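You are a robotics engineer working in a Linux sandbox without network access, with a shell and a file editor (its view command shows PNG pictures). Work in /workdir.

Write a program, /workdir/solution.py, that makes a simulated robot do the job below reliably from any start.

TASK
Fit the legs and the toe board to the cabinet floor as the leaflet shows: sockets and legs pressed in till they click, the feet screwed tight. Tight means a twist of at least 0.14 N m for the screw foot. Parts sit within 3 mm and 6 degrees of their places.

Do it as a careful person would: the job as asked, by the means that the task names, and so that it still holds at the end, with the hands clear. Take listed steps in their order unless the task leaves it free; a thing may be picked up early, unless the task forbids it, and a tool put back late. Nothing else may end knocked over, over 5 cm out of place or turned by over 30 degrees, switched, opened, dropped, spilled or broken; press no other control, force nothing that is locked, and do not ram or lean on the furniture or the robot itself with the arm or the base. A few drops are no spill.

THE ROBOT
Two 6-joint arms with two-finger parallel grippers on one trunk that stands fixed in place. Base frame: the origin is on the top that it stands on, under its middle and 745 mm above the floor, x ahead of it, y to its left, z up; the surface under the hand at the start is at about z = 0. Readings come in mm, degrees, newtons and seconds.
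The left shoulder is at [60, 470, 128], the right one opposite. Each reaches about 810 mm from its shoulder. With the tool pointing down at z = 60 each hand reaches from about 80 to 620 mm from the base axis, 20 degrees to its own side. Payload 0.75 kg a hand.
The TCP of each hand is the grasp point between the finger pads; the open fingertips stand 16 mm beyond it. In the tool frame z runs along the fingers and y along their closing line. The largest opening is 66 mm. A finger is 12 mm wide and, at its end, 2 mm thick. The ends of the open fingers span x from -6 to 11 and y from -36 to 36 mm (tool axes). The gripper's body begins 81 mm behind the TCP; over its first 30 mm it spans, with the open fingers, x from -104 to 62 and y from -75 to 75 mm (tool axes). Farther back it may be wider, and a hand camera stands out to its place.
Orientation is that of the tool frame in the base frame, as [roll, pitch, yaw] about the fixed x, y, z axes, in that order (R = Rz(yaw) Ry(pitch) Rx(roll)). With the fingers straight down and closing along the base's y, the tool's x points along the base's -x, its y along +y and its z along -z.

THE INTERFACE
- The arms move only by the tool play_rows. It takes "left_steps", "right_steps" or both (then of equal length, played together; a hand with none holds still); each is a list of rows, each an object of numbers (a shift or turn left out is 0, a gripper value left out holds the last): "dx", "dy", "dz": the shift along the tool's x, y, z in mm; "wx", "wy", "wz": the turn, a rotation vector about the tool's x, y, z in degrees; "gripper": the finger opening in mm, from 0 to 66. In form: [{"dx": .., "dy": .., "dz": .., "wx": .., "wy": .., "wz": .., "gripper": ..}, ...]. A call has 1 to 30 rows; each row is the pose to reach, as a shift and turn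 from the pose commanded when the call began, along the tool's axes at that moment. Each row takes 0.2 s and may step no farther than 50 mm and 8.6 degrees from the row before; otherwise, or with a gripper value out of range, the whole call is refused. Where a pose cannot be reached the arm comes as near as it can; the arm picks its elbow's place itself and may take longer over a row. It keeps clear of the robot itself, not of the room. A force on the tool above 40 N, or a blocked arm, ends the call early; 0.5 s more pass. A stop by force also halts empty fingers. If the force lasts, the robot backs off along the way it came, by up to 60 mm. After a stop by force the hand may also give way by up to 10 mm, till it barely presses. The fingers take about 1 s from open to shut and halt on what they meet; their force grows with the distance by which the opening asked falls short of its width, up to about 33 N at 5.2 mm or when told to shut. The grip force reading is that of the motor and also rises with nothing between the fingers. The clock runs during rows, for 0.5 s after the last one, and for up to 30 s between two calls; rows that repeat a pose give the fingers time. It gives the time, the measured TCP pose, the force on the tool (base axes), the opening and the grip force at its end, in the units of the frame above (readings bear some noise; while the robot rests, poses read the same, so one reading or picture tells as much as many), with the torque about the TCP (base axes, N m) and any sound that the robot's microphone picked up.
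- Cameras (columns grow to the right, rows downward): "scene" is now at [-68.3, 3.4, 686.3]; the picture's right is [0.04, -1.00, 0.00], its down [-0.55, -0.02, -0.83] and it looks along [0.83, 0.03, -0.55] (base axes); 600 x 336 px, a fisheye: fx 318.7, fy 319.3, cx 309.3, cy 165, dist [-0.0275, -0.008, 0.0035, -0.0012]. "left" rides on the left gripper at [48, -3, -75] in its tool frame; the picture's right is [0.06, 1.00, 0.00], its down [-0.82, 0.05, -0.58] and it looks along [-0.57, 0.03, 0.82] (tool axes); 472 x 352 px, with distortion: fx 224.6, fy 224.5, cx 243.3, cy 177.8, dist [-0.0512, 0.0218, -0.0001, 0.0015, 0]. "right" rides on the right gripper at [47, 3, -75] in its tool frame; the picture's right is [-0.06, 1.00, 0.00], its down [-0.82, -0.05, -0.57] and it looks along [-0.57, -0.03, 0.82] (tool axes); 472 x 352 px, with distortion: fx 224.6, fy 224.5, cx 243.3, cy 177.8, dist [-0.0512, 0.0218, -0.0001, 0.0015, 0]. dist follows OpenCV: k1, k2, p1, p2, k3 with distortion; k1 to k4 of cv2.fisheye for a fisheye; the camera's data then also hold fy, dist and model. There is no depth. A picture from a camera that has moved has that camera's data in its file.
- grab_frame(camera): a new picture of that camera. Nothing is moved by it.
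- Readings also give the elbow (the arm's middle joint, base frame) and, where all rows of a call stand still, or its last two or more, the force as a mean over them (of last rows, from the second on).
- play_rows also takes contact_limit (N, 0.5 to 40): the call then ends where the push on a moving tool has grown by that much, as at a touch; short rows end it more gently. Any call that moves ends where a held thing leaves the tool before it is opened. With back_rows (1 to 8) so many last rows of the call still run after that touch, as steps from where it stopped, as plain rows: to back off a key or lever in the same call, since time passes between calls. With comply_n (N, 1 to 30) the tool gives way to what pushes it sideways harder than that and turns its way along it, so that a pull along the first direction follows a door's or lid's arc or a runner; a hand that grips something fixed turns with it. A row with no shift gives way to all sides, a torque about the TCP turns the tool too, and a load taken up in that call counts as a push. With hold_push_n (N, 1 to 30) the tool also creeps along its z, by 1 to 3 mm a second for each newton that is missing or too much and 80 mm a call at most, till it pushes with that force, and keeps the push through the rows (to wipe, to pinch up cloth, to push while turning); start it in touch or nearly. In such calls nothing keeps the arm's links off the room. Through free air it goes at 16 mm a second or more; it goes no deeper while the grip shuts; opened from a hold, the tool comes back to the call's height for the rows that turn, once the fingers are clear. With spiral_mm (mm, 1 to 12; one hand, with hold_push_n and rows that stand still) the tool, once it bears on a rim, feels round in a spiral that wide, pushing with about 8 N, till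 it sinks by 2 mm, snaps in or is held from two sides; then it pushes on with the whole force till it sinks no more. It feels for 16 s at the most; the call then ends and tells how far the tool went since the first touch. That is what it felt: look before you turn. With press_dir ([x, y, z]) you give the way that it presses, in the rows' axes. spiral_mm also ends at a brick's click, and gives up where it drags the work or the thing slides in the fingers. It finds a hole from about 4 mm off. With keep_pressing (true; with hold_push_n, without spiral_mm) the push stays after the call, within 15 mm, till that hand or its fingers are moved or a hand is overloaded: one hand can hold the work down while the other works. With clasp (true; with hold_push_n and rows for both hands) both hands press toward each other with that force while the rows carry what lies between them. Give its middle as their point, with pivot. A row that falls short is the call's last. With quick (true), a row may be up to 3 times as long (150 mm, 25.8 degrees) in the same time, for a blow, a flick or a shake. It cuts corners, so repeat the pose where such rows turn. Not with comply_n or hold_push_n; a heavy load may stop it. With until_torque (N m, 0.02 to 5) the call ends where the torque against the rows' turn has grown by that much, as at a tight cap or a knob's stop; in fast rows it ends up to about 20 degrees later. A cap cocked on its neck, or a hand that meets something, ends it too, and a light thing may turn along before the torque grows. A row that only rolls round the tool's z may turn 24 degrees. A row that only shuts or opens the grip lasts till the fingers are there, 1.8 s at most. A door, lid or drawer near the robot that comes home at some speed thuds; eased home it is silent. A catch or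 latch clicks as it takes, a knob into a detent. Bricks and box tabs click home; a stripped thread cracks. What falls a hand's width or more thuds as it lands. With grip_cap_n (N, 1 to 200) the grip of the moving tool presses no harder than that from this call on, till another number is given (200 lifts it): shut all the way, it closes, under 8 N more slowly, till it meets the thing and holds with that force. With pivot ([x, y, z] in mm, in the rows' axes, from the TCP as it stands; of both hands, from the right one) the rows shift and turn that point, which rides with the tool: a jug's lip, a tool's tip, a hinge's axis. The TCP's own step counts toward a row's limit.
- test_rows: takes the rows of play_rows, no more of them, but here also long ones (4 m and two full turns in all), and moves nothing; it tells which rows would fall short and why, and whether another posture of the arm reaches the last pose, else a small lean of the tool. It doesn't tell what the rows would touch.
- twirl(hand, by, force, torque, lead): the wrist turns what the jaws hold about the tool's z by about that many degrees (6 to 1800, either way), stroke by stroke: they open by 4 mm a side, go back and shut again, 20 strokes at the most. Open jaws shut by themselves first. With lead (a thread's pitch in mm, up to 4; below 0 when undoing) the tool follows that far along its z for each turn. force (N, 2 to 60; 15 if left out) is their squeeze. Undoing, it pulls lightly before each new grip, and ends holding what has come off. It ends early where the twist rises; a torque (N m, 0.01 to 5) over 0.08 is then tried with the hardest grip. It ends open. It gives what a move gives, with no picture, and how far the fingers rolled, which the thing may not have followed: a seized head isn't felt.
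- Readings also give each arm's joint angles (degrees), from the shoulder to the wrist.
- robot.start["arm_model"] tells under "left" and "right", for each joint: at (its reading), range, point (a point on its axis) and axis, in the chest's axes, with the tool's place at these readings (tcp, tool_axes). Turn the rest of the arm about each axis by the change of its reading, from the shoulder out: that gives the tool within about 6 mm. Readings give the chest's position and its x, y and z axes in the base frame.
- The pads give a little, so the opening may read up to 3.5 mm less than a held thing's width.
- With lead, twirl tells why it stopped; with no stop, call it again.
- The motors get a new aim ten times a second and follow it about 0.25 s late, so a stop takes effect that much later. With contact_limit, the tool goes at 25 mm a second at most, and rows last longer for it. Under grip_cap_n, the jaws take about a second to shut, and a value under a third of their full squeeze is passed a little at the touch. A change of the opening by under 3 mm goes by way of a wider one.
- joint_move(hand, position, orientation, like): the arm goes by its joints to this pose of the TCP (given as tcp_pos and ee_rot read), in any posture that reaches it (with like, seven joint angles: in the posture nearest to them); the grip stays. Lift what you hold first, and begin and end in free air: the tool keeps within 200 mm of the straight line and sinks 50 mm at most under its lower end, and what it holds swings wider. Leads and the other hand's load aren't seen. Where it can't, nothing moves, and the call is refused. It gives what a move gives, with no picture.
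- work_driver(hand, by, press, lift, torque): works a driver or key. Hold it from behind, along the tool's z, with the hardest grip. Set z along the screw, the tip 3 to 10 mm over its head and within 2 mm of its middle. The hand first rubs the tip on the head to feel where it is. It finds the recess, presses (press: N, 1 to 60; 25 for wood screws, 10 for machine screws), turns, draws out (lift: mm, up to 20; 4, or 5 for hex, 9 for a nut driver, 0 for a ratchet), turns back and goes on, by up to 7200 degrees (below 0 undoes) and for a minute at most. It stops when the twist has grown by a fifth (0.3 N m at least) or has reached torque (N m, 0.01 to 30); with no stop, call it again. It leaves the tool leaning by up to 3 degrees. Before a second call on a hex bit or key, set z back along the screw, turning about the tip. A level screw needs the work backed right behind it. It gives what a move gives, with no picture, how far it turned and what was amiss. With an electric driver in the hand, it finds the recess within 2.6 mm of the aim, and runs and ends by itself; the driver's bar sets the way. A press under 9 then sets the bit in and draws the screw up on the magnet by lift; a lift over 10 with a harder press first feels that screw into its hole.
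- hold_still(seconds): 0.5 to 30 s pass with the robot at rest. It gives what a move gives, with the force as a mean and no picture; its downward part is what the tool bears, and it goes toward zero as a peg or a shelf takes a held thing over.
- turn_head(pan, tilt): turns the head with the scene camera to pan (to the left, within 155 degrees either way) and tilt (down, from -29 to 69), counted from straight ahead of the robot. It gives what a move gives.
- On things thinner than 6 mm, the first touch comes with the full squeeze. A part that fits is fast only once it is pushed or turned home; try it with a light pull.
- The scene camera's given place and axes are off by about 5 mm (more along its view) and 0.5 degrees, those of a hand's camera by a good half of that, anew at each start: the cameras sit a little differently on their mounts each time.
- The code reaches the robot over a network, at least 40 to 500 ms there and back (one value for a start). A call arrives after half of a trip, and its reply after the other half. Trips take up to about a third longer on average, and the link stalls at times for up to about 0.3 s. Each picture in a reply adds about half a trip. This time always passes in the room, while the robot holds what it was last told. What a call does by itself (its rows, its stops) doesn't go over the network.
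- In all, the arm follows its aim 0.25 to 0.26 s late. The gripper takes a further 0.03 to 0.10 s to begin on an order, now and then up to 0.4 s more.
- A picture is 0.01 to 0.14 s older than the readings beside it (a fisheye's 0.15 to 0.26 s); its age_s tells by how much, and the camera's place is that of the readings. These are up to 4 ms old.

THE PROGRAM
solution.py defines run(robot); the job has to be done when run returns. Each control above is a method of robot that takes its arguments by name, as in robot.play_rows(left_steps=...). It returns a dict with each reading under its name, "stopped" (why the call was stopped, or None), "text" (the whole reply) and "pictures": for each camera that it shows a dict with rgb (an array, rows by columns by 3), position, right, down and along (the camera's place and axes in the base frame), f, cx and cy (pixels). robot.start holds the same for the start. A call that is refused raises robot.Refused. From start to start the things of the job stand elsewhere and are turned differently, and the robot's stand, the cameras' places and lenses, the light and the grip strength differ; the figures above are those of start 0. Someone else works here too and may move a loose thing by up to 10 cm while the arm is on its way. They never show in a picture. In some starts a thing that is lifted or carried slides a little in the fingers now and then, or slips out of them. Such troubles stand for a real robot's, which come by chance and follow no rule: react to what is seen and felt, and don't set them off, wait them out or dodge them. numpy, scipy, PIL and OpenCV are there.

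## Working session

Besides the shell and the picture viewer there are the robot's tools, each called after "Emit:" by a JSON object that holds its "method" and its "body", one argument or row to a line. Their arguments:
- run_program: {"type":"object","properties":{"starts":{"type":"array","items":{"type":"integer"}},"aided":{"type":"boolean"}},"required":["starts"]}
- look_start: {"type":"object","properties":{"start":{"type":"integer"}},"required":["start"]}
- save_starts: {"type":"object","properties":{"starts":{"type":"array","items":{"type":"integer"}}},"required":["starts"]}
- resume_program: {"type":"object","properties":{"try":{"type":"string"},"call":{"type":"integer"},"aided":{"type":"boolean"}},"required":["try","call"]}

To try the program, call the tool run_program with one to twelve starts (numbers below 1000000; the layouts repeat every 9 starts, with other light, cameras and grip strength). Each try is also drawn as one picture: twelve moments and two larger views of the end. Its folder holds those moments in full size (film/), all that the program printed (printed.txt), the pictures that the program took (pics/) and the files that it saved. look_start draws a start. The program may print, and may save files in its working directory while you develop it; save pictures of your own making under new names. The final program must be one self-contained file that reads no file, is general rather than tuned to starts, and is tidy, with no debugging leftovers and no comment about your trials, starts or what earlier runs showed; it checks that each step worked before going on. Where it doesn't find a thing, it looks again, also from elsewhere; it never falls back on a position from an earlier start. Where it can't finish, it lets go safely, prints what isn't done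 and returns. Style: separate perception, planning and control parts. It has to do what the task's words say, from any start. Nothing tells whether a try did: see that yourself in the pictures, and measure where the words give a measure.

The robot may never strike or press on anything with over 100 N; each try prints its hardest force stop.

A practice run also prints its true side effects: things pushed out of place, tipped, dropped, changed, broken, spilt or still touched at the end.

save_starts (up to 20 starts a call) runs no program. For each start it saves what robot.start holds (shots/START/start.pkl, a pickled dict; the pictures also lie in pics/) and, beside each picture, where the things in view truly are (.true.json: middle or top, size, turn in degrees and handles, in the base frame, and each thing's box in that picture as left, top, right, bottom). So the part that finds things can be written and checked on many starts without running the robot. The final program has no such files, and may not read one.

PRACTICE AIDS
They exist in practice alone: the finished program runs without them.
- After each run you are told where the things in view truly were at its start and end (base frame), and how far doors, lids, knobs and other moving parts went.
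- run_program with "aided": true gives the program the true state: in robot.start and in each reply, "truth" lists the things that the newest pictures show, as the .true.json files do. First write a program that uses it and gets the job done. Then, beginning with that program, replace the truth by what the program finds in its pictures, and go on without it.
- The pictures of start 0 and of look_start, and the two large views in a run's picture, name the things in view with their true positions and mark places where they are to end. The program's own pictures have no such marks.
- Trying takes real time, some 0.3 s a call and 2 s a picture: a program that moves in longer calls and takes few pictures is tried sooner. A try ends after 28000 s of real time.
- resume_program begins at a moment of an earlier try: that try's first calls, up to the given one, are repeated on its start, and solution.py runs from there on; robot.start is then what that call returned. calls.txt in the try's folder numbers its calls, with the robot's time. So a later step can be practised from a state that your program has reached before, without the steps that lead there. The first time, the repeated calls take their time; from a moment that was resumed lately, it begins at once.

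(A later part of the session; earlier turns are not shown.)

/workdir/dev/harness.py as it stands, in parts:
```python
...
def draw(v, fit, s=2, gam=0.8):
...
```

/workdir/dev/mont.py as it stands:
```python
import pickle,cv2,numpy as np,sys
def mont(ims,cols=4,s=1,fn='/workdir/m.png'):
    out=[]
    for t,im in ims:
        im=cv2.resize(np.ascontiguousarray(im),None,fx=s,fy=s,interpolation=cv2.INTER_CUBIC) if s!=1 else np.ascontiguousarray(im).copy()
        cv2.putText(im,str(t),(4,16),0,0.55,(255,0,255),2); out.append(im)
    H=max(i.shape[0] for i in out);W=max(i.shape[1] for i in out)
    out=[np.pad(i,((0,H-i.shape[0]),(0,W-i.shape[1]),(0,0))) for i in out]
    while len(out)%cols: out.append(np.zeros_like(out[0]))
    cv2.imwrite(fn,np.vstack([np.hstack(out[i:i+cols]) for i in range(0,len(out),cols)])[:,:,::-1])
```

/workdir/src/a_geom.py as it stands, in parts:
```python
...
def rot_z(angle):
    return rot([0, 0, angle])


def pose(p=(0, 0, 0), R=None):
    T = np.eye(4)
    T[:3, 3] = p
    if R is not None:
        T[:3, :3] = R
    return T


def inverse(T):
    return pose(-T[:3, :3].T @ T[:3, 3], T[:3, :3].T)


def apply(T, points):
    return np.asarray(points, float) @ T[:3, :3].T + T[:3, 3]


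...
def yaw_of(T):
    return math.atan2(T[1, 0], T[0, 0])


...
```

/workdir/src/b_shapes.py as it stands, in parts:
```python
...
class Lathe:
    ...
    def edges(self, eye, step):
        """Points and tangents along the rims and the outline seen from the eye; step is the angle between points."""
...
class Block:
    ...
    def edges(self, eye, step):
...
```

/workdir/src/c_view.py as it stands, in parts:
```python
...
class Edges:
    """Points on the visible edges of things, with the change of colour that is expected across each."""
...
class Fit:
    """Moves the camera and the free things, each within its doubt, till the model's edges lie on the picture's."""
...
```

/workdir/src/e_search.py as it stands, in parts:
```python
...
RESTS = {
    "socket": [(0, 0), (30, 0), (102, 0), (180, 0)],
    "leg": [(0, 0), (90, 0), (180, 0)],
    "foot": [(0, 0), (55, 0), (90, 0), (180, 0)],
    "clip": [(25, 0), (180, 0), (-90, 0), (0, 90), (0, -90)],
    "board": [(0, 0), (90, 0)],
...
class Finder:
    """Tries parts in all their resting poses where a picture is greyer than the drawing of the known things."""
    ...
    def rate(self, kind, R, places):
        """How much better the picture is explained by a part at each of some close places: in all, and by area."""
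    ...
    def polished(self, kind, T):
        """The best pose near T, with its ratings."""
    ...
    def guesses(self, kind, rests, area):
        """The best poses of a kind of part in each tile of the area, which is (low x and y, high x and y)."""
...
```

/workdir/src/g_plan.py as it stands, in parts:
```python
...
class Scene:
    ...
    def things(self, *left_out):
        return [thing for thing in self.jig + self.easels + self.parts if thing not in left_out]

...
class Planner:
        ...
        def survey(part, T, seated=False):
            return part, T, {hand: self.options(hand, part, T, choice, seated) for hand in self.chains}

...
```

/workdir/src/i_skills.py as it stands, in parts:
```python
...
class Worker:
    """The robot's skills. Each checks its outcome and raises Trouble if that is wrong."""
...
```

```bash
cd /workdir && cat src/e_search.py src/c_view.py
```

```text
# ======================================================================================
# Perception: finding the panel, and parts whose place is not known
# ======================================================================================

KIT = {"socket": 4, "leg": 4, "clip": 2, "foot": 4, "board": 1}
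ROUND = ("socket", "leg", "foot")
SEEN = 0.33  # the share of its edges that a thing must show

# How a part can rest on a flat top, as (pitch, roll) in degrees; it is supplied in the first way.
RESTS = {
    "socket": [(0, 0), (30, 0), (102, 0), (180, 0)],
    "leg": [(0, 0), (90, 0), (180, 0)],
    "foot": [(0, 0), (55, 0), (90, 0), (180, 0)],
    "clip": [(25, 0), (180, 0), (-90, 0), (0, 90), (0, -90)],
    "board": [(0, 0), (90, 0)],
    "easel": [(0, 0)],
}
# What holds a part upright in the jig, and the height of the part's origin over its top.
NESTS = {"socket": ("tray", 0.0), "foot": ("rack", 2.0), "clip": ("posts", -5.0)}


def jig_at(T):
    return [Thing("panel", PANEL, T)] + [Thing(name, shape, T) for name, shape in JIG.items()]


def attitude(rest, yaw=0.0):
    return Rotation.from_euler("xyz", [math.radians(rest[1]), math.radians(rest[0]), yaw]).as_matrix()


def stand_height(kind, R):
    """The height of the origin of a part that rests on a flat top, turned by R."""
    return -(SHAPES[kind].skin @ R[2]).min()


def resting_doubt(kind, T, shift):
    """The doubt of a part that rests on something at T."""
    return spread((shift, shift, 0.4), (0, 0, 0 if kind in ROUND and abs(T[2, 2]) > 0.99 else 5))


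def tops_under(jig, xy):
    """Height of the jig or bench at these places, and the number of the thing that is met there."""
    eye = np.r_[xy.mean(0), 1e6]
    rays = unit(np.c_[xy, np.zeros(len(xy))] - eye)
    depth, _, index = cast(jig, eye, rays)
    return eye[2] + rays[:, 2] * depth, index


def find_panel(view):
    """The panel's pose, level on the bench, from its blue label and the edges round it. The view is aligned to it."""
    warmth = tones(view.rgb)[..., 0]
    blue = (warmth < np.median(warmth) - 4.2) & ~view.mask
    tape = cv2.morphologyEx(blue.astype(np.uint8), cv2.MORPH_CLOSE, np.ones((5, 15)))
    count, patches = cv2.connectedComponents(tape)
    stated, fits = view.T, []
    for number in range(1, count):
        view.T = stated
        spots = view.on_plane(np.argwhere(patches == number)[:, ::-1], -BENCH_TOP)[:, :2]
        middle, size, angle = cv2.minAreaRect(spots.astype(np.float32))
        if abs(max(size) - LABEL_LENGTH) < 50 and min(size) < 50:
            for yaw in np.radians(angle + 90 * (size[0] > size[1]) + np.array([0, 180])):
                view.T = stated
                T = pose((*middle, -BENCH_TOP), rot_z(yaw)) @ pose((-LABEL_X, 0, 0))
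                loose = np.diag(spread((8, 10, 4), (0.7, 0.7, 2.5)) ** 2)
                fit = Fit(view, jig_at(T), loose, pivot=np.r_[middle, -BENCH_TOP]).solve(3000)
                fits.append((fit.support()[0], inverse(view.T) @ T))
    support, seen = max(fits, key=lambda fit: fit[0], default=(0, None))
    view.T = stated
    if support < 0.5:
        return None
    T = stated @ seen
    T = pose(view.on_plane(view.project(T[None, :3, 3]), -BENCH_TOP)[0], rot_z(yaw_of(T)))
    view.T = T @ inverse(seen)
    return T


def refit(view, things, thing, turns=(0,)):
    """Fits a thing to the edges in a well placed view, trying it turned about its z by each angle. Gives the support."""
    before, others, trials = thing.T, [other for other in things if other is not thing], []
    for turn in turns:
        thing.T = before @ pose(R=rot_z(turn))
        fit = Fit(view, others + [thing], free=[thing], wanted=[thing]).solve(500)
        trials.append((fit.matched.sum() / (len(fit.matched) + 10), thing.T))
    support, T = max(trials, key=lambda trial: trial[0])
    thing.T = T if support > SEEN else before
    return support


def tones(rgb):
    """Warmth and lightness of colours, each in units of what the light may change."""
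    level = np.log(rgb + 10.0)
    return np.stack([(level[..., 0] - level[..., 2]) / 0.13, level.mean(-1) / 0.4], -1)


class Finder:
    """Tries parts in all their resting poses where a picture is greyer than the drawing of the known things."""

    def __init__(self, view, jig, known):
        self.view, self.jig, self.eye = view, jig, view.T[:3, 3]
        self.stride = 1 if view.fisheye else 2
        u, v = np.meshgrid(np.arange(0, view.width, self.stride), np.arange(0, view.height, self.stride))
        self.rays, self.size = view.rays(np.stack([u, v], -1)), u.shape
        picture = view.rgb[v, u].reshape(-1, 3)
        self.depth, colour, _ = cast(jig + known, self.eye, self.rays)
        self.usable = np.isfinite(self.depth) & ~view.mask[v, u].ravel()
        self.trust = np.c_[np.clip((256 - picture.max(1)) / 12, 0.25, 1), np.ones(len(picture))]
        self.seen, drawn = tones(picture), tones(colour)
        if self.usable.any():
            self.seen -= np.median((self.seen - drawn)[self.usable], 0)
        self.misfit = self.loss(slice(None), drawn)
        grey = self.usable & ((drawn - self.seen)[:, 0] * self.trust[:, 0] > 1.5)
        self.grey = cv2.blur(grey.reshape(self.size).astype(np.float32), (7, 7)).ravel() > 0.3

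    def loss(self, cells, expected):
        return np.log1p((((self.seen[cells] - expected) * self.trust[cells]) ** 2).sum(-1))

    def cells(self, points):
        uv = self.view.project(points)
        inside = self.view.shows(uv, self.stride)
        u, v = np.moveaxis(np.where(inside[..., None], uv / self.stride + 0.5, 0).astype(int), -1, 0)
        return v * self.size[1] + u, inside

    def rate(self, kind, R, places):
        """How much better the picture is explained by a part at each of some close places: in all, and by area."""
        thing = Thing(kind, SHAPES[kind], pose(places.mean(0), R))
        toward = thing.middle - self.eye
        across = unit(np.cross(toward, self.view.T[:3, 0]))
        grid = np.linspace(-1, 1, 24) * thing.shape.reach
        rays = unit(toward + grid[:, None, None] * across + grid[:, None] * unit(np.cross(toward, across))).reshape(-1, 3)
        depth, colour, index = cast([thing], self.eye, rays)
        blur = 1.2 * np.linalg.norm(toward) / self.view.K[0, 0] / (grid[1] - grid[0])
        mixed = cv2.GaussianBlur(np.c_[colour, index == 0].reshape(24, 24, 4), (0, 0), blur).reshape(-1, 4)[index == 0]
        points = (self.eye + rays[index == 0] * depth[index == 0, None] - thing.p) + places[:, None]
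        cells, inside = self.cells(points)
        shown = inside & self.usable[cells] & (self.depth[cells] > np.linalg.norm(points - self.eye, axis=-1) - 2)
        gain = ((self.misfit[cells] - self.loss(cells, tones(mixed[:, :3] / mixed[:, 3:]))) * shown).sum(1)
        return gain * (grid[1] - grid[0]) ** 2, gain / max(points.shape[1], 1)

    def polished(self, kind, T):
        """The best pose near T, with its ratings."""
        around = np.array(list(itertools.product((-1, 0, 1), (-1, 0, 1), (0,)))) * SHAPES[kind].reach
        for share in (0.07, 0.04, 0.02, 0.01):
            trials = []
            for turn in (0,) if kind in ROUND and abs(T[2, 2]) > 0.99 else (-1.5 * share, 0, 1.5 * share):
                U = turned(T, rot_z(turn), apply(T, SHAPES[kind].middle))
                places = U[:3, 3] + share * around
                trials += zip(*self.rate(kind, U[:3, :3], places), (pose(p, U[:3, :3]) for p in places))
            gain, share_explained, T = max(trials, key=lambda trial: trial[0])
        return gain, share_explained, kind, T

    def guesses(self, kind, rests, area):
        """The best poses of a kind of part in each tile of the area, which is (low x and y, high x and y)."""
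        shape, found = SHAPES[kind], {}
        xy = np.stack(np.meshgrid(*(np.arange(a, b, shape.reach / 8) for a, b in zip(*area))), -1).reshape(-1, 2)
        tops, under = tops_under(self.jig, xy)
        names = np.array([thing.kind for thing in self.jig] + ["floor"])[under]
        nest, nested = NESTS.get(kind, ("", 0.0))
        flat = np.isin(names, ("panel", "mat", "tray", "rack", "backdrop"))
        ways = [(rest, flat, stand_height(kind, attitude(rest))) for rest in rests] + [((0, 0), names == nest, nested)]
        for rest, allowed, height in ways:
            plain = kind in ROUND and rest[0] % 180 == 0
            for yaw in [0] if plain else np.radians(np.arange(0, 360, 20 if shape.reach < 100 else 10)):
                R = attitude(rest, yaw)
                places = np.c_[xy, tops + height][allowed]
                cells, inside = self.cells(places + R @ shape.middle)
                places = places[inside & self.grey[cells]]
                tiles = np.round(places / [1.6 * shape.reach, 1.6 * shape.reach, 6]) @ [1, 1e3, 1e6]
                for tile in np.unique(tiles):
                    gain = self.rate(kind, R, places[tiles == tile])[0]
                    p = places[tiles == tile][gain.argmax()]
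                    key = (rest, *np.round(p / (0.8 * shape.reach)))
                    if gain.max() > found.get(key, (0,))[0]:
                        found[key] = (gain.max(), pose(p, R))
        return [T for _, T in sorted(found.values(), key=lambda guess: -guess[0])]

    def take(self, thing):
        depth, colour, _ = cast([thing], self.eye, self.rays)
        cells = np.flatnonzero(depth < self.depth)
        self.depth[cells], self.misfit[cells] = depth[cells], np.minimum(self.misfit[cells], self.loss(cells, tones(colour[cells])))

    def find(self, wanted, area, fallen=False):
        """Up to so many things of each wanted kind; with fallen, also those that no longer stand as supplied."""
        queue, found = [], []
        for kind, count in ((kind, count) for kind, count in wanted.items() if count):
            rests = RESTS[kind] if fallen else [] if kind in NESTS else RESTS[kind][:1]
            queue += [self.polished(kind, T) for T in self.guesses(kind, rests, area)[:8 + 4 * count]]
        while queue:
            queue.sort(key=lambda guess: guess[0])
            _, share, kind, T = queue.pop()
            thing = Thing(kind, SHAPES[kind], T, resting_doubt(kind, T, 3 + SHAPES[kind].reach / 20))
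            free = all(other.distance(apply(T, thing.shape.skin)).min() > -8 for other in found)
            if free and share > 0.15 and sum(other.kind == kind for other in found) < wanted[kind]:
                found.append(thing)
                self.take(thing)
                queue = [(*(r[0] for r in self.rate(k, U[:3, :3], U[None, :3, 3])), k, U) for _, _, k, U in queue]
        return found
# ======================================================================================
# Perception: pictures, and fitting poses to the edges in them
# ======================================================================================

VIVID = 2.0 * np.eye(3) - 1.0 / 3  # counts hue double against brightness, which shade changes more


class View:
    """A picture with its lens. T is the camera's pose; mask marks the pixels that the own fingers hide."""

    def __init__(self, picture):
        self.rgb = cv2.GaussianBlur(np.asarray(picture["rgb"], np.float32), (0, 0), 0.6)
        self.height, self.width = self.rgb.shape[:2]
        self.K = np.array([[picture["f"], 0, picture["cx"] - 0.5], [0, picture["fy"], picture["cy"] - 0.5], [0, 0, 1.0]])
        self.dist = np.array(picture["dist"], float)
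        self.fisheye = picture["model"] == "fisheye"
        axes = np.array([picture["right"], picture["down"], picture["along"]], float).T
        self.T = pose(picture["position"], Rotation.from_matrix(axes).as_matrix())
        self.mask = np.zeros((self.height, self.width), bool)

    def pixels(self, local):
        """Pixels of points given in the camera's frame; those behind it land outside the picture."""
        xy = local[..., :2] / np.maximum(local[..., 2:], 1e-3)
        r2, d = np.minimum((xy ** 2).sum(-1), 6.0), self.dist
        if self.fisheye:
            r = np.sqrt(r2) + 1e-9
            a = np.arctan(r)
            xy = xy * (a * (1 + d[0] * a ** 2 + d[1] * a ** 4 + d[2] * a ** 6 + d[3] * a ** 8) / r)[..., None]
        else:
            x, y = np.clip(xy[..., 0], -3, 3), np.clip(xy[..., 1], -3, 3)
            skew = np.stack([2 * d[2] * x * y + d[3] * (r2 + 2 * x * x), d[2] * (r2 + 2 * y * y) + 2 * d[3] * x * y], -1)
            xy = xy * (1 + d[0] * r2 + d[1] * r2 ** 2 + d[4] * r2 ** 3)[..., None] + skew
        return np.clip(xy * np.diag(self.K)[:2] + self.K[:2, 2], -1e4, 1e4)

    def project(self, points):
        return self.pixels(apply(inverse(self.T), points))

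    def rays(self, uv):
        undistort = cv2.fisheye.undistortPoints if self.fisheye else cv2.undistortPoints
        xy = undistort(np.asarray(uv, float).reshape(-1, 1, 2), self.K, self.dist).reshape(-1, 2)
        return unit(np.c_[xy, np.ones(len(xy))]) @ self.T[:3, :3].T

    def on_plane(self, uv, z):
        rays = self.rays(uv)
        return self.T[:3, 3] + rays * ((z - self.T[2, 3]) / rays[:, 2:])

    def shows(self, uv, margin=3):
        u, v = uv[..., 0], uv[..., 1]
        inside = (u >= margin) & (v >= margin) & (u <= self.width - 1 - margin) & (v <= self.height - 1 - margin)
        return inside & ~self.mask[np.where(inside, v + 0.5, 0).astype(int), np.where(inside, u + 0.5, 0).astype(int)]

    def hide(self, middles, radii):
        """Masks what lies behind some balls."""
        mask = self.mask.astype(np.uint8)
        sizes = 1.15 * self.K[0, 0] * radii / np.maximum(np.linalg.norm(middles - self.T[:3, 3], axis=1), radii)
        for uv, size in zip(self.project(middles), sizes):
            cv2.circle(mask, tuple(uv.round().astype(int).tolist()), int(size + 3), 1, -1)
        self.mask = mask > 0

    def sample(self, uv):
        """Colours at an array of pixels of any shape."""
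        flat = np.asarray(uv, np.float32).reshape(-1, 2)
        grid = np.resize(flat, (len(flat) // 1024 + 1, 1024, 2))
        colours = cv2.remap(self.rgb, grid[..., 0], grid[..., 1], cv2.INTER_LINEAR, borderMode=cv2.BORDER_REPLICATE)
        return colours.reshape(-1, 3)[:len(flat)].reshape(uv.shape[:-1] + (3,))


class Edges:
    """Points on the visible edges of things, with the change of colour that is expected across each."""

    SPACING = 4.5

    def __init__(self, view, things, wanted=None):
        eye, step = view.T[:3, 3], self.SPACING / view.K[0, 0]
        local, tangents, owner = [np.zeros((0, 3))], [np.zeros((0, 3))], [np.zeros(0, int)]
        for number, thing in enumerate(things):
            if thing.kind != "backdrop" and (wanted is None or thing in wanted):
                own_eye = apply(inverse(thing.T), eye)
                for solid, at in thing.shape.solids:
                    p, t = solid.edges(own_eye - at, step)
                    local.append(p + at), tangents.append(t), owner.append(np.full(len(p), number))
        self.things = things
        self.local, self.tangent, self.owner = np.vstack(local), np.vstack(tangents), np.concatenate(owner)
        self.contrast = np.zeros((len(self.owner), 3))
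        self.keep(view.shows(view.project(self.points())))
        if len(self.owner):
            offset = self.points() - eye
            self.keep(cast(things, eye, unit(offset))[0] > np.linalg.norm(offset, axis=1) - 0.7)
        if len(self.owner):
            uv, normal = self.in_picture(view)
            sides = []
            for side in (1.2, -1.2):
                _, colour, index = cast(things, eye, view.rays(uv + side * normal))
                sides.append(np.where(index[:, None] < 0, np.nan, colour))
            dark = np.fmin(sides[0].max(1), sides[1].max(1)) < 60
            room = np.where(dark[:, None], 130.0, np.fmin(*sides))
            self.contrast = np.nan_to_num(np.where(np.isnan(sides[0]), room, sides[0])
                                          - np.where(np.isnan(sides[1]), room, sides[1])) @ VIVID
            self.keep(np.linalg.norm(self.contrast, axis=1) > 35)

    def keep(self, chosen):
        self.local, self.tangent = self.local[chosen], self.tangent[chosen]
        self.owner, self.contrast = self.owner[chosen], self.contrast[chosen]

    def points(self, local=None):
        poses = np.array([thing.T for thing in self.things])[self.owner]
        return np.einsum("nij,nj->ni", poses[:, :3, :3], self.local if local is None else local) + poses[:, :3, 3]

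    def in_picture(self, view):
        """The points' pixels, and unit normals to the edges there."""
        uv = view.project(self.points())
        along = unit(view.project(self.points(self.local + 0.05 * self.tangent)) - uv)
        return uv, np.c_[-along[:, 1], along[:, 0]]

    def strength(self, view, uv, normal, chosen=slice(None)):
        """How well the picture's change of colour at uv (... x points x 2) agrees with the expected one, 0 to 1."""
        change = (view.sample(uv + normal) - view.sample(uv - normal)) @ VIVID
        size = np.linalg.norm(self.contrast[chosen], axis=1)
        agree = np.maximum((change * self.contrast[chosen]).sum(-1) / size, 0)
        agree *= (agree / (np.linalg.norm(change, axis=-1) + 1e-6)) ** 2
        return agree / (agree + 8 + 0.15 * size) * view.shows(uv, 1)

    def seek(self, view, reach):
        """For each point the offset along its normal to the likeliest edge within reach, and a weight for it."""
        uv, normal = self.in_picture(view)
        offsets = np.arange(-reach - 1, reach + 1.01, 0.5)
        s = self.strength(view, uv + offsets[:, None, None] * normal, normal)
        peak = (s[1:-1] >= s[:-2]) & (s[1:-1] > s[2:]) & (s[:-2] > 0) & (s[2:] > 0)
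        best = (peak * s[1:-1] * np.exp(-0.5 * (offsets[1:-1, None] / (0.8 * reach + 0.5)) ** 2)).argmax(0)
        n = np.arange(len(uv))
        before, top, after = s[best, n], s[best + 1, n], s[best + 2, n]
        fine = 0.25 * (before - after) / np.minimum(before - 2 * top + after, -1e-6)
        weight = peak[best, n] * np.clip((top - 0.15) / 0.35, 0, 1)
        return uv, normal, offsets[best + 1] + np.clip(fine, -0.5, 0.5), weight


class Fit:
    """Moves the camera and the free things, each within its doubt, till the model's edges lie on the picture's."""

    PIXEL_NOISE = 1.6

    def __init__(self, view, things, camera_cov=None, free=(), wanted=None, pivot=None):
        self.view, self.things, self.free, self.wanted = view, things, list(free), wanted
        self.pivot = view.T[:3, 3].copy() if pivot is None else pivot
        self.rig = inverse(pose(self.pivot)) @ view.T
        self.priors = [pose(self.pivot)] + [thing.T for thing in self.free]
        self.cov = np.diag(np.concatenate([np.zeros(6)] + [thing.doubt ** 2 for thing in self.free]) + 1e-12)
        if camera_cov is not None:
            self.cov[:6, :6] += camera_cov
        self.prior_info = np.linalg.inv(self.cov)
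        self.info = np.zeros_like(self.cov)
        self.state = np.zeros(len(self.cov))
        self.edges, self.matched = None, None

    def put(self, state):
        self.state = state
        self.view.T = nudged(self.priors[0], state[:6]) @ self.rig
        for k, thing in enumerate(self.free, 1):
            thing.T = nudged(self.priors[k], state[6 * k:6 * k + 6])

    def slopes(self, uv, normal):
        """How far each edge point moves along its normal for a change of each unknown."""
        points = self.edges.points()
        push = np.stack([((self.view.project(points + 0.02 * axis) - uv) * normal).sum(1) / 0.02 for axis in np.eye(3)], 1)
        J = np.zeros((len(uv), len(self.state)))
        J[:, :6] = -np.c_[push, np.cross(points - self.pivot - self.state[:3], push)]
        for k, thing in enumerate(self.free, 1):
            own = self.edges.owner == self.things.index(thing)
            J[own, 6 * k:6 * k + 6] = np.c_[push[own], np.cross(points[own] - thing.p, push[own])]
        return J

    def refine(self, reaches):
        for reach in reaches:
            uv, normal, offset, weight = self.edges.seek(self.view, reach)
            J, change, scale = self.slopes(uv, normal), np.zeros(len(self.state)), 0.45 + 0.22 * reach
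            for scale in (2.5 * scale, 1.5 * scale, scale, scale):
                w = weight / (1 + ((offset - J @ change) / scale) ** 2) ** 2 / max(self.PIXEL_NOISE, 1.5 * scale) ** 2
                self.info = J.T @ (J * w[:, None])
                change = np.linalg.solve(self.info + self.prior_info, J.T @ (w * offset) - self.prior_info @ self.state)
            self.matched = weight * (np.abs(offset - J @ change) < 1.1)
            self.put(self.state + change)

    def scout(self, count):
        """The best of many states drawn within the doubts, best first."""
        uv, normal = self.edges.in_picture(self.view)
        chosen = np.linspace(0, len(uv) - 1, min(len(uv), 220)).astype(int)
        J = self.slopes(uv, normal)[chosen]
        offsets = np.arange(-60.0, 61.0)
        table = self.edges.strength(self.view, uv[chosen] + offsets[:, None, None] * normal[chosen], normal[chosen], chosen)
        table = cv2.GaussianBlur(cv2.dilate(table.astype(np.float32), np.ones((3, 1))), (1, 0), sigmaX=1, sigmaY=1.5)
        random, root = np.random.default_rng(0), np.linalg.cholesky(self.cov)
        draws = random.normal(size=(count, len(root))) * random.uniform(0.3, 1.3, (count, 1))
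        for width in (0.35, 0.2, 0.1, 0.05):
            moves = np.clip(draws @ root.T @ J.T + 60.5, 0, 120).astype(int)
            score = table[moves, np.arange(len(chosen))].mean(1) - 0.002 * (draws ** 2).sum(1)
            best = draws[np.argsort(-score)[:count // 25]]
            draws = np.repeat(best, 25, 0) + random.normal(size=(25 * len(best), len(root))) * width
        picks = [best[0]]
        for draw in best[1:]:
            if len(picks) < 3 and all(np.abs(J @ root @ (draw - pick)).mean() > 2 for pick in picks):
                picks.append(draw)
        return [self.state + root @ pick for pick in picks]

    def solve(self, draws=0):
        self.edges = Edges(self.view, self.things, self.wanted)
        self.matched = np.zeros(len(self.edges.owner))
        if len(self.matched) < 8:
            return self
        first, results = self.edges, []
        for start in [self.state] + (self.scout(draws) if draws else []):
            self.put(start)
            self.edges = first
            self.refine((6, 4, 3))
            results.append((self.matched.mean() - 0.002 * self.state @ self.prior_info @ self.state, self.state))
        self.put(max(results, key=lambda result: result[0])[1])
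        self.edges = Edges(self.view, self.things, self.wanted)
        self.matched = np.zeros(len(self.edges.owner))
        if len(self.matched) >= 8:
            self.refine((3, 2, 1.5))
            self.cov = np.linalg.inv(self.info + self.prior_info)
        return self

    def support(self, thing=None):
        """The share of expected edge points that were found, and their number."""
        own = self.matched if thing is None else self.matched[self.edges.owner == self.things.index(thing)]
        return (own.mean() if len(own) else 0.0), len(own)

    def doubt_of(self, thing):
        k = 6 + 6 * self.free.index(thing)
        return np.sqrt(np.diag(self.cov)[k:k + 6])
```

```bash
cd /workdir && cat src/b_shapes.py dev/lib.py dev/xw.py dev/t22.py dev/v2.py; ls runs/014_start6 runs/014_start6/pics
```

```text
# ======================================================================================
# Perception: solids that can be drawn and matched against pictures
# ======================================================================================

COLOURS = {
    "birch": (218, 182, 135), "beech": (170, 143, 110), "mat": (124, 104, 82), "bench": (190, 160, 120),
    "black": (62, 60, 60), "cavity": (44, 42, 41), "steel": (120, 118, 121), "brass": (180, 145, 72),
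    "pad": (142, 138, 135), "white": (212, 207, 198), "blue": (90, 130, 190), "bore": (105, 75, 48),
    "card": (200, 195, 188),
}


def box_distance(excess):
    return np.linalg.norm(np.maximum(excess, 0), axis=-1) + np.minimum(excess.max(-1), 0)


class Lathe:
    """A solid of revolution about z. The outline is (radius, z, colour of the face that follows), anticlockwise."""

    def __init__(self, outline):
        self.r = np.array([o[0] for o in outline], float)
        self.z = np.array([o[1] for o in outline], float)
        normals = unit(np.c_[np.diff(self.z), -np.diff(self.r)])
        self.colour = np.array([COLOURS[o[2]] for o in outline[:-1]]) * (0.74 + 0.26 * normals[:, 1:])
        around = np.linspace(0, 2 * math.pi, 16, endpoint=False)
        self.walls = [(max(r0, r1), z0, z1) for r0, r1, z0, z1 in zip(self.r, self.r[1:], self.z, self.z[1:]) if z1 > z0]
        rims = {(r, z) for r, z0, z1 in self.walls for z in np.linspace(z0, z1, 2 + int((z1 - z0) / 25))}
        self.skin = np.vstack([np.c_[r * np.cos(around), r * np.sin(around), z + 0 * around] for r, z in sorted(rims)])

    def distance(self, points):
        """Distance of the points from the solid, hollows counted as filled; below zero inside."""
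        radius = np.hypot(points[..., 0], points[..., 1])
        return np.min([box_distance(np.stack([radius - r, np.abs(points[..., 2] - (z0 + z1) / 2) - (z1 - z0) / 2], -1))
                       for r, z0, z1 in self.walls], 0)

    def hit(self, eye, rays):
        """Distance along each ray to the solid, and the colour there."""
        r0, z0, dr, dz = self.r[:-1], self.z[:-1], np.diff(self.r), np.diff(self.z)
        flat = np.abs(dz) < 1e-9
        slope = dr / np.where(flat, 1, dz)
        up = np.where(np.abs(rays[:, 2:]) < 1e-9, 1e-9, rays[:, 2:])
        base = r0 + slope * (eye[2] - z0)
        a = (rays[:, :2] ** 2).sum(1)[:, None] - (slope * up) ** 2
        b = (rays[:, :2] @ eye[:2])[:, None] - base * slope * up
        disc = b * b - a * (eye[:2] @ eye[:2] - base ** 2)
        root = np.sqrt(np.maximum(disc, 0))
        best = np.full(a.shape, np.inf)
        for sign in (1, -1):
            t = (-b + sign * root) / np.where(np.abs(a) < 1e-12, 1e-12, a)
            along = (eye[2] + t * up - z0) / np.where(flat, 1, dz)
            good = (disc > 0) & (t > 0) & (along >= 0) & (along <= 1) & ~flat
            best = np.where(good & (t < best), t, best)
        t = (z0 - eye[2]) / up
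        along = (np.hypot(eye[0] + t * rays[:, :1], eye[1] + t * rays[:, 1:2]) - r0) / np.where(dr == 0, 1, dr)
        best = np.where(flat & (t > 0) & (along >= 0) & (along <= 1), t, best)
        return best.min(1), self.colour[best.argmin(1)]

    def edges(self, eye, step):
        """Points and tangents along the rims and the outline seen from the eye; step is the angle between points."""
        points, tangents = [], []
        distance, bearing = math.hypot(eye[0], eye[1]), math.atan2(eye[1], eye[0])
        pitch = step * max(40.0, math.hypot(distance, eye[2] - self.z.mean()))
        for r, z in zip(self.r, self.z):
            if r > 0:
                a = bearing + np.linspace(0, 2 * math.pi, int(np.clip(6.3 * r / pitch, 14, 60)), endpoint=False)
                points.append(np.c_[r * np.cos(a), r * np.sin(a), np.full(len(a), z)])
                tangents.append(np.c_[-np.sin(a), np.cos(a), 0 * a])
        for r0, r1, z0, z1 in zip(self.r, self.r[1:], self.z, self.z[1:]):
            count = int(abs(z1 - z0) / pitch)
            cosine = (r0 + (r1 - r0) / (z1 - z0) * (eye[2] - z0)) / max(distance, 1e-6) if count else 1
            if abs(cosine) < 1:
                for a in (bearing + math.acos(cosine), bearing - math.acos(cosine)):
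                    ends = np.array([[r * math.cos(a), r * math.sin(a), z] for r, z in ((r0, z0), (r1, z1))])
                    share = (np.arange(count)[:, None] + 0.5) / count
                    points.append(ends[0] + share * (ends[1] - ends[0]))
                    tangents.append(np.tile(unit(ends[1] - ends[0]), (count, 1)))
        return np.vstack(points), np.vstack(tangents)


class Block:
    """A box between two corners."""

    def __init__(self, low, high, colour):
        self.low, self.high = np.minimum(low, high).astype(float), np.maximum(low, high).astype(float)
        self.colour = np.array(COLOURS[colour], float)
        self.corners = np.array(list(itertools.product(*zip(self.low, self.high))))
        self.skin = np.array(list(itertools.product(*(np.linspace(a, b, 2 + int((b - a) / 25)) for a, b in zip(self.low, self.high)))))

    def distance(self, points):
        return box_distance(np.maximum(self.low - points, points - self.high))

    def hit(self, eye, rays):
        rays = np.where(np.abs(rays) < 1e-9, 1e-9, rays)
        a, b = (self.low - eye) / rays, (self.high - eye) / rays
        enter = np.minimum(a, b)
        near, far = enter.max(1), np.maximum(a, b).min(1)
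        shade = np.where(enter.argmax(1) == 2, 1.0, 0.74)
        return np.where((near <= far) & (near > 0), near, np.inf), self.colour * shade[:, None]

    def edges(self, eye, step):
        points, tangents = [], []
        for i, j in itertools.combinations(range(8), 2):
            if i ^ j in (1, 2, 4):
                line = line_points(self.corners[i], self.corners[j], eye, step)
                points.append(line)
                tangents.append(np.tile(unit(self.corners[j] - self.corners[i]), (len(line), 1)))
        return np.vstack(points), np.vstack(tangents)


def line_points(a, b, eye, step):
    """Points between a and b that lie evenly apart as seen from the eye."""
    share = np.linspace(0, 1, 25)
    seen = unit(a + share[:, None] * (b - a) - eye)
    arc = np.r_[0, np.cumsum(np.linalg.norm(np.diff(seen, axis=0), axis=1))]
    count = int(arc[-1] / step + 0.3)
    return a + np.interp((np.arange(count) + 0.5) / max(count, 1) * arc[-1], arc, share)[:, None] * (b - a)


class Shape:
    """Solids, each with its place in the thing's own frame."""

    def __init__(self, *solids):
        self.solids = [(s[0], np.array(s[1], float)) if isinstance(s, tuple) else (s, np.zeros(3)) for s in solids]
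        self.skin = np.vstack([solid.skin + at for solid, at in self.solids])
        self.low, self.high = self.skin.min(0), self.skin.max(0)
        self.middle, self.reach = (self.low + self.high) / 2, np.linalg.norm(self.high - self.low) / 2


class Thing:
    """A shape at a pose. doubt holds the standard deviations of that pose."""

    def __init__(self, kind, shape, T, doubt=None):
        self.kind, self.shape, self.T = kind, shape, T
        self.doubt = np.zeros(6) if doubt is None else doubt

    @property
    def p(self):
        return self.T[:3, 3]

    @property
    def middle(self):
        return apply(self.T, self.shape.middle)

    def distance(self, points):
        own = apply(inverse(self.T), points)
        return np.min([solid.distance(own - at) for solid, at in self.shape.solids], 0)


def cast(things, eye, rays):
    """Distance, colour and index of the thing that each ray meets first."""
    depth, colour, index = np.full(len(rays), np.inf), np.zeros((len(rays), 3)), np.full(len(rays), -1)
    for number, thing in enumerate(things):
        to_middle = thing.middle - eye
        near = np.flatnonzero(to_middle @ to_middle - np.maximum(rays @ to_middle, 0) ** 2 < thing.shape.reach ** 2)
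        if len(near):
            own_eye, own_rays = apply(inverse(thing.T), eye), rays[near] @ thing.T[:3, :3]
            for solid, at in thing.shape.solids:
                t, c = solid.hit(own_eye - at, own_rays)
                first = t < depth[near]
                depth[near[first]], colour[near[first]], index[near[first]] = t[first], c[first], number
    return depth, colour, index


import sys,pickle,time,glob
sys.path.insert(0,'/workdir/dev')
for f in sorted(glob.glob('/workdir/src/*.py'))+['/workdir/dev/harness.py','/workdir/dev/xw.py']:
    exec(compile(open(f).read(),f,'exec'))
from mont import mont
def toolT(r,h): return pose(r[h+'_tcp_pos'],Rotation.from_euler('xyz',r[h+'_ee_rot'],degrees=True).as_matrix())
def known_world():
    P = pose((520, 70, 30))
    T = [Thing('panel', PANEL, P)] + [Thing(k, s, P) for k, s in JIG.items()]
    T += [Thing('socket', SHAPES['socket'], pose((x, y, 25))) for x in (550, 635) for y in (-150, -235)]
    T += [Thing('leg', SHAPES['leg'], pose((x, 280, 12))) for x in (403, 481, 559, 637)]
    T += [Thing('foot', SHAPES['foot'], pose((x, 358, 34))) for x in (403, 481, 559, 637)]
    T += [Thing('clip', SHAPES['clip'], pose((455, y, 38))) for y in (-150, -235)]
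    return T + [Thing('board', SHAPES['board'], pose((520, 435, 12), rot_z(math.pi / 2)))]
def near(W, kind, p): return min((t for t in W if t.kind == kind), key=lambda t: np.linalg.norm(t.p[:2] - p[:2]))
exec(open('lib.py').read())
RUNS=['013_start0','013_start1','013_start2','013_start3','013_start4','013_start5','013_start7','013_start8','013_start15','013_start16','013_start17','013_start23']
TRUE=known_world()[8:]
ims=[]
ST=pickle.load(open('../shots/0/start.pkl','rb'))
def hide_arms(v,rep,r):
    for h,sg in (('left',np.ones(6)),('right',np.array([-1,1,1,-1,1,-1]))):
        c=Chain(ST,h); q=np.radians(rep[h+'_joint angles'])[JOINTS]*sg; k=c.skeleton(q); T=c.tool(q)
        P=np.vstack([np.linspace(a,b,8) for a,b in zip(k,k[1:])]+[apply(T,[(x,y,-100) for x in (-70,20) for y in (-45,45)]+[(0,y,z) for y in (-40,40) for z in (-50,-10)]+[(0,0,-150)]),[c.shoulder-[0,0,90]]])
        v.hide(P,np.r_[[40]*24,[50]*4,[32]*4,50,110.])
for r in RUNS[int(sys.argv[1])::int(sys.argv[2])]:
    log=pickle.load(open(f'../runs/{r}/log.pkl','rb'))
    rep=log[2][3]; v=View(rep['pictures']['scene']); t0=time.time()
    P=find_panel(v); t1=time.time()
    if P is None: print(r,'NO PANEL'); continue
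    jig=jig_at(P); hide_arms(v,log[1][3],r); F=Finder(v,jig,[]); t2=time.time()
    es=F.find({'easel':1},((50,-400),(400,500))); t3=time.time()
    parts=F.find(KIT,((300,-420),(740,560))); t4=time.time()
    es=[oriented(v,jig,e) for e in es]; parts=[oriented(v,jig+[o for o in parts if o is not p],p) for p in parts]
    for e in es+parts: e.share=0
    B=pose((520,70,30))@inverse(P)
    print(r,P[:3,3],round(math.degrees(yaw_of(P)),2),'t',np.diff([t0,t1,t2,t3,t4]).round(1),[(apply(B,e.p).round(),round(math.degrees(yaw_of(B@e.T))),round(e.share,2)) for e in es])
    out=[]
    for p in parts:
        q=apply(B,p.p); t=near(TRUE,p.kind,q); out.append(f'{p.kind[:2]}{np.linalg.norm((q-t.p)[:2]):.0f}/{p.share:.1f}'+(f'/{math.degrees(yaw_of(B@p.T)):.0f}' if p.kind in('clip','board') else ''))
    print('   ',len(parts),' '.join(sorted(out)))
    f=Fit(v,jig+parts+es,wanted=parts+es); f.edges=Edges(v,f.things,f.wanted); f.matched=np.ones(len(f.edges.owner))
    ims.append((r,draw(v,f)[60:620,200:1000]))
mont(ims,3,0.8)
import sys,glob,cv2
from mont import mont
run=sys.argv[1]; fs=sorted(glob.glob(f'/workdir/runs/{run}/fit_*.jpg'))
if len(sys.argv)>2 and sys.argv[2]!='all': fs=[f for f in fs if int(f.split('fit_')[1][:4]) in eval(sys.argv[2])]
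cols=int(sys.argv[3]) if len(sys.argv)>3 else 3
mont([(f.split('fit_')[1][:-4],cv2.imread(f)[:,:,::-1]) for f in fs],cols,min(1,1980/cols/944))
runs/014_start6:
calls.txt
film
film.png
fit_0012.jpg
fit_0014.jpg
fit_0016.jpg
fit_0018.jpg
fit_0021.jpg
fit_0023.jpg
fit_0025.jpg
fit_0027.jpg
log.pkl
pics
printed.txt
solution.py

runs/014_start6/pics:
000_left.json
000_left.png
000_right.json
000_right.png
000_scene.json
000_scene.png
009_scene.json
009_scene.png
012_scene.json
012_scene.png
015_left.json
015_left.png
017_left.json
017_left.png
020_left.json
020_left.png
022_left.json
022_left.png
026_right.json
026_right.png
029_right.json
029_right.png
031_right.json
031_right.png
034_right.json
034_right.png
```

```bash
cd /workdir/dev && cat > t30.py <<'EOF'
exec(open('lib.py').read())
log=pickle.load(open('../runs/014_start6/log.pkl','rb'))
ims=[]
for n,name,k,r in log[:12]:
    print(n,name,{a:b for a,b in k.items() if 'steps' not in a})
    if name=='grab_frame' and k['camera']=='scene': ims.append((str(n),r['pictures']['scene']['rgb']))
mont([(a,cv2.resize(b,None,fx=1.6,fy=1.6)) for a,b in ims],2,1)
EOF
python3 t30.py
```

```text
1 joint_move {'hand': 'right', 'position': [395.6949523077632, -469.40559879952093, 203.09828972397833], 'orientation': [-179.90202567096003, -0.799350292458454, -179.59845803786072], 'like': [0.1618553688439833, -3.7931410053950545, 0.0, 99.22233512534996, -0.10164903481367862, 85.36974661679812, -0.2314579914967359]}
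2 play_rows {}
3 joint_move {'hand': 'left', 'position': [395.60025470851133, 470.99950608550444, 203.39964038667483], 'orientation': [179.8999321096987, -0.7999403016383793, 179.90002491220585], 'like': [-0.10941593678019731, -3.8062335396593645, 0.0, 99.19973476351709, -0.10332248934579738, 85.40607550586333, -0.20109551458711264]}
4 play_rows {}
5 turn_head {'pan': 0.0, 'tilt': 55.0}
6 hold_still {'seconds': 0.5}
7 grab_frame {'camera': 'scene'}
8 turn_head {'pan': 7.492493906438153, 'tilt': 55.25865909183466}
9 hold_still {'seconds': 0.5}
10 grab_frame {'camera': 'scene'}
11 play_rows {}
12 grab_frame {'camera': 'left'}
```

View /workdir/m.png

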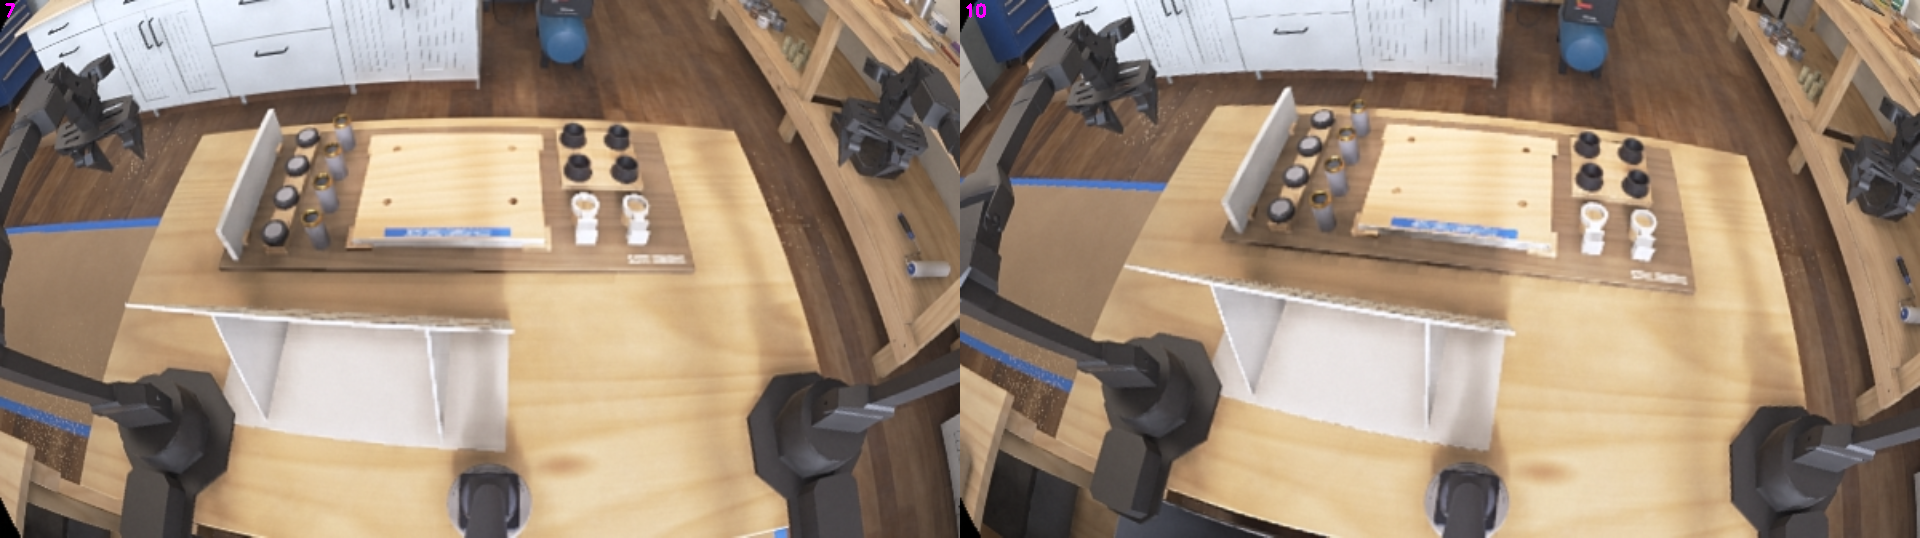

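```bash
cd /workdir/dev && cat > replay.py <<'EOF'
exec(open('/workdir/dev/lib.py').read())
class Replay:
    """answers with the logged replies"""
    class Refused(Exception): pass
    def __init__(s, run):
        s.log = [e for e in pickle.load(open(f'/workdir/runs/{run}/log.pkl', 'rb')) if e[1] != 'state']; s.i = 0
        no = run.split('start')[1].split('_')[0]
        try: s.start = pickle.load(open(f'/workdir/runs/{run}/start.pkl', 'rb'))
        except FileNotFoundError: s.start = pickle.load(open(f'/workdir/shots/{no}/start.pkl', 'rb'))
    def __getattr__(s, name):
        def call(**k):
            n, nm, kk, r = s.log[s.i]; s.i += 1
            assert nm == name, (n, nm, name)
            return r
        return call
EOF
cat > t31.py <<'EOF'
exec(open('replay.py').read())
ims=[]
for run in sys.argv[1:]:
    w=Worker(Replay(run))
    f0=Finder.find
    def find(s,wanted,area,fallen=False):
        if 'easel' in wanted:
            for T in s.guesses('easel',RESTS['easel'],area)[:6]:
                g=s.polished('easel',T); print('  ',T[:3,3],round(math.degrees(yaw_of(T))),'->',round(g[0]),round(g[1],2),g[3][:3,3],round(math.degrees(yaw_of(g[3]))))
            find.v=s.view
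        return f0(s,wanted,area,fallen)
    Finder.find=find
    w.survey(); Finder.find=f0
    s=w.scene; B=pose((520,70,30))@inverse(s.frame)
    print(run,[(apply(B,e.p),math.degrees(yaw_of(B@e.T))) for e in s.easels])
    v=find.v; f=Fit(v,s.things(),wanted=s.easels); f.edges=Edges(v,f.things,f.wanted); f.matched=np.ones(len(f.edges.owner))
    ims.append((run,draw(v,f)))
mont(ims,2,0.8)
EOF
python3 t31.py 014_start6 014_start8; ls ../shots
```

```text
   [183.23 266.09   0.  ] 0 -> 78276 1.43 [183.23 247.44   0.  ] -3
   [ 83.31 232.79   0.  ] 50 -> 46558 0.81 [ 99.3  235.45   0.  ] 44
   [316.47 366.02   0.  ] 130 -> 27086 0.48 [279.16 344.7    0.  ] 133
014_start6 [(array([181.57, 240.67,   0.03]), -0.6552335880724363)]
   [149.93 166.17   0.  ] 0 -> 104046 1.94 [163.25 168.83   0.  ] 1
   [ 83.31 232.79   0.  ] 30 -> 73904 1.32 [112.62 195.48   0.  ] 23
014_start8 [(array([171.32, 171.21,   0.05]), 0.32398007779891935)]
0
1
10
11
12
13
14
15
16
17
2
3
4
5
6
7
8
9
```

View /workdir/m.png

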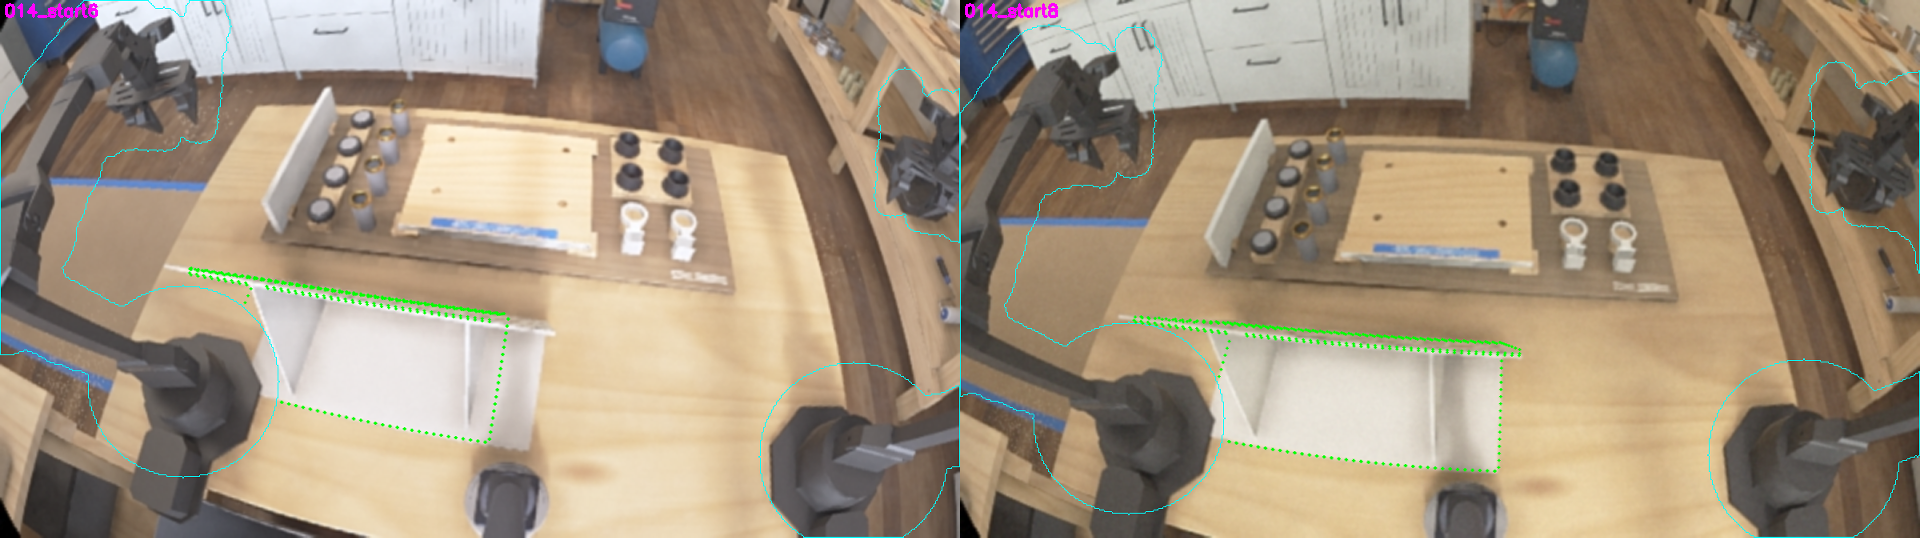

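```bash
cd /workdir/dev && cat > t32.py <<'EOF'
exec(open('replay.py').read())
w=Worker(Replay('014_start6'))
f0=Finder.find
def find(s,wanted,area,fallen=False):
    if 'easel' in wanted:
        for y in range(150,280,10):
            print(y,[round(s.rate('easel',rot_z(-0.03),np.array([[x,y,0.]]))[0][0]) for x in (170,180,190)], round(s.rate('easel',rot_z(-0.03),np.array([[180,y,0.]]))[1][0],2))
    return f0(s,wanted,area,fallen)
Finder.find=find
w.survey()
EOF
python3 t32.py
```

```text
150 [50372, 55656, 49018] 1.01
160 [54090, 60333, 51610] 1.09
170 [58297, 65185, 56961] 1.19
180 [64117, 70660, 63303] 1.27
190 [67059, 74863, 68110] 1.35
200 [69039, 75757, 69346] 1.36
210 [67592, 76204, 67293] 1.38
220 [66077, 78294, 71005] 1.4
230 [64632, 75150, 71805] 1.35
240 [64340, 76783, 67402] 1.39
250 [63868, 76945, 72393] 1.38
260 [63438, 71171, 69562] 1.25
270 [63037, 72735, 69298] 1.3
```

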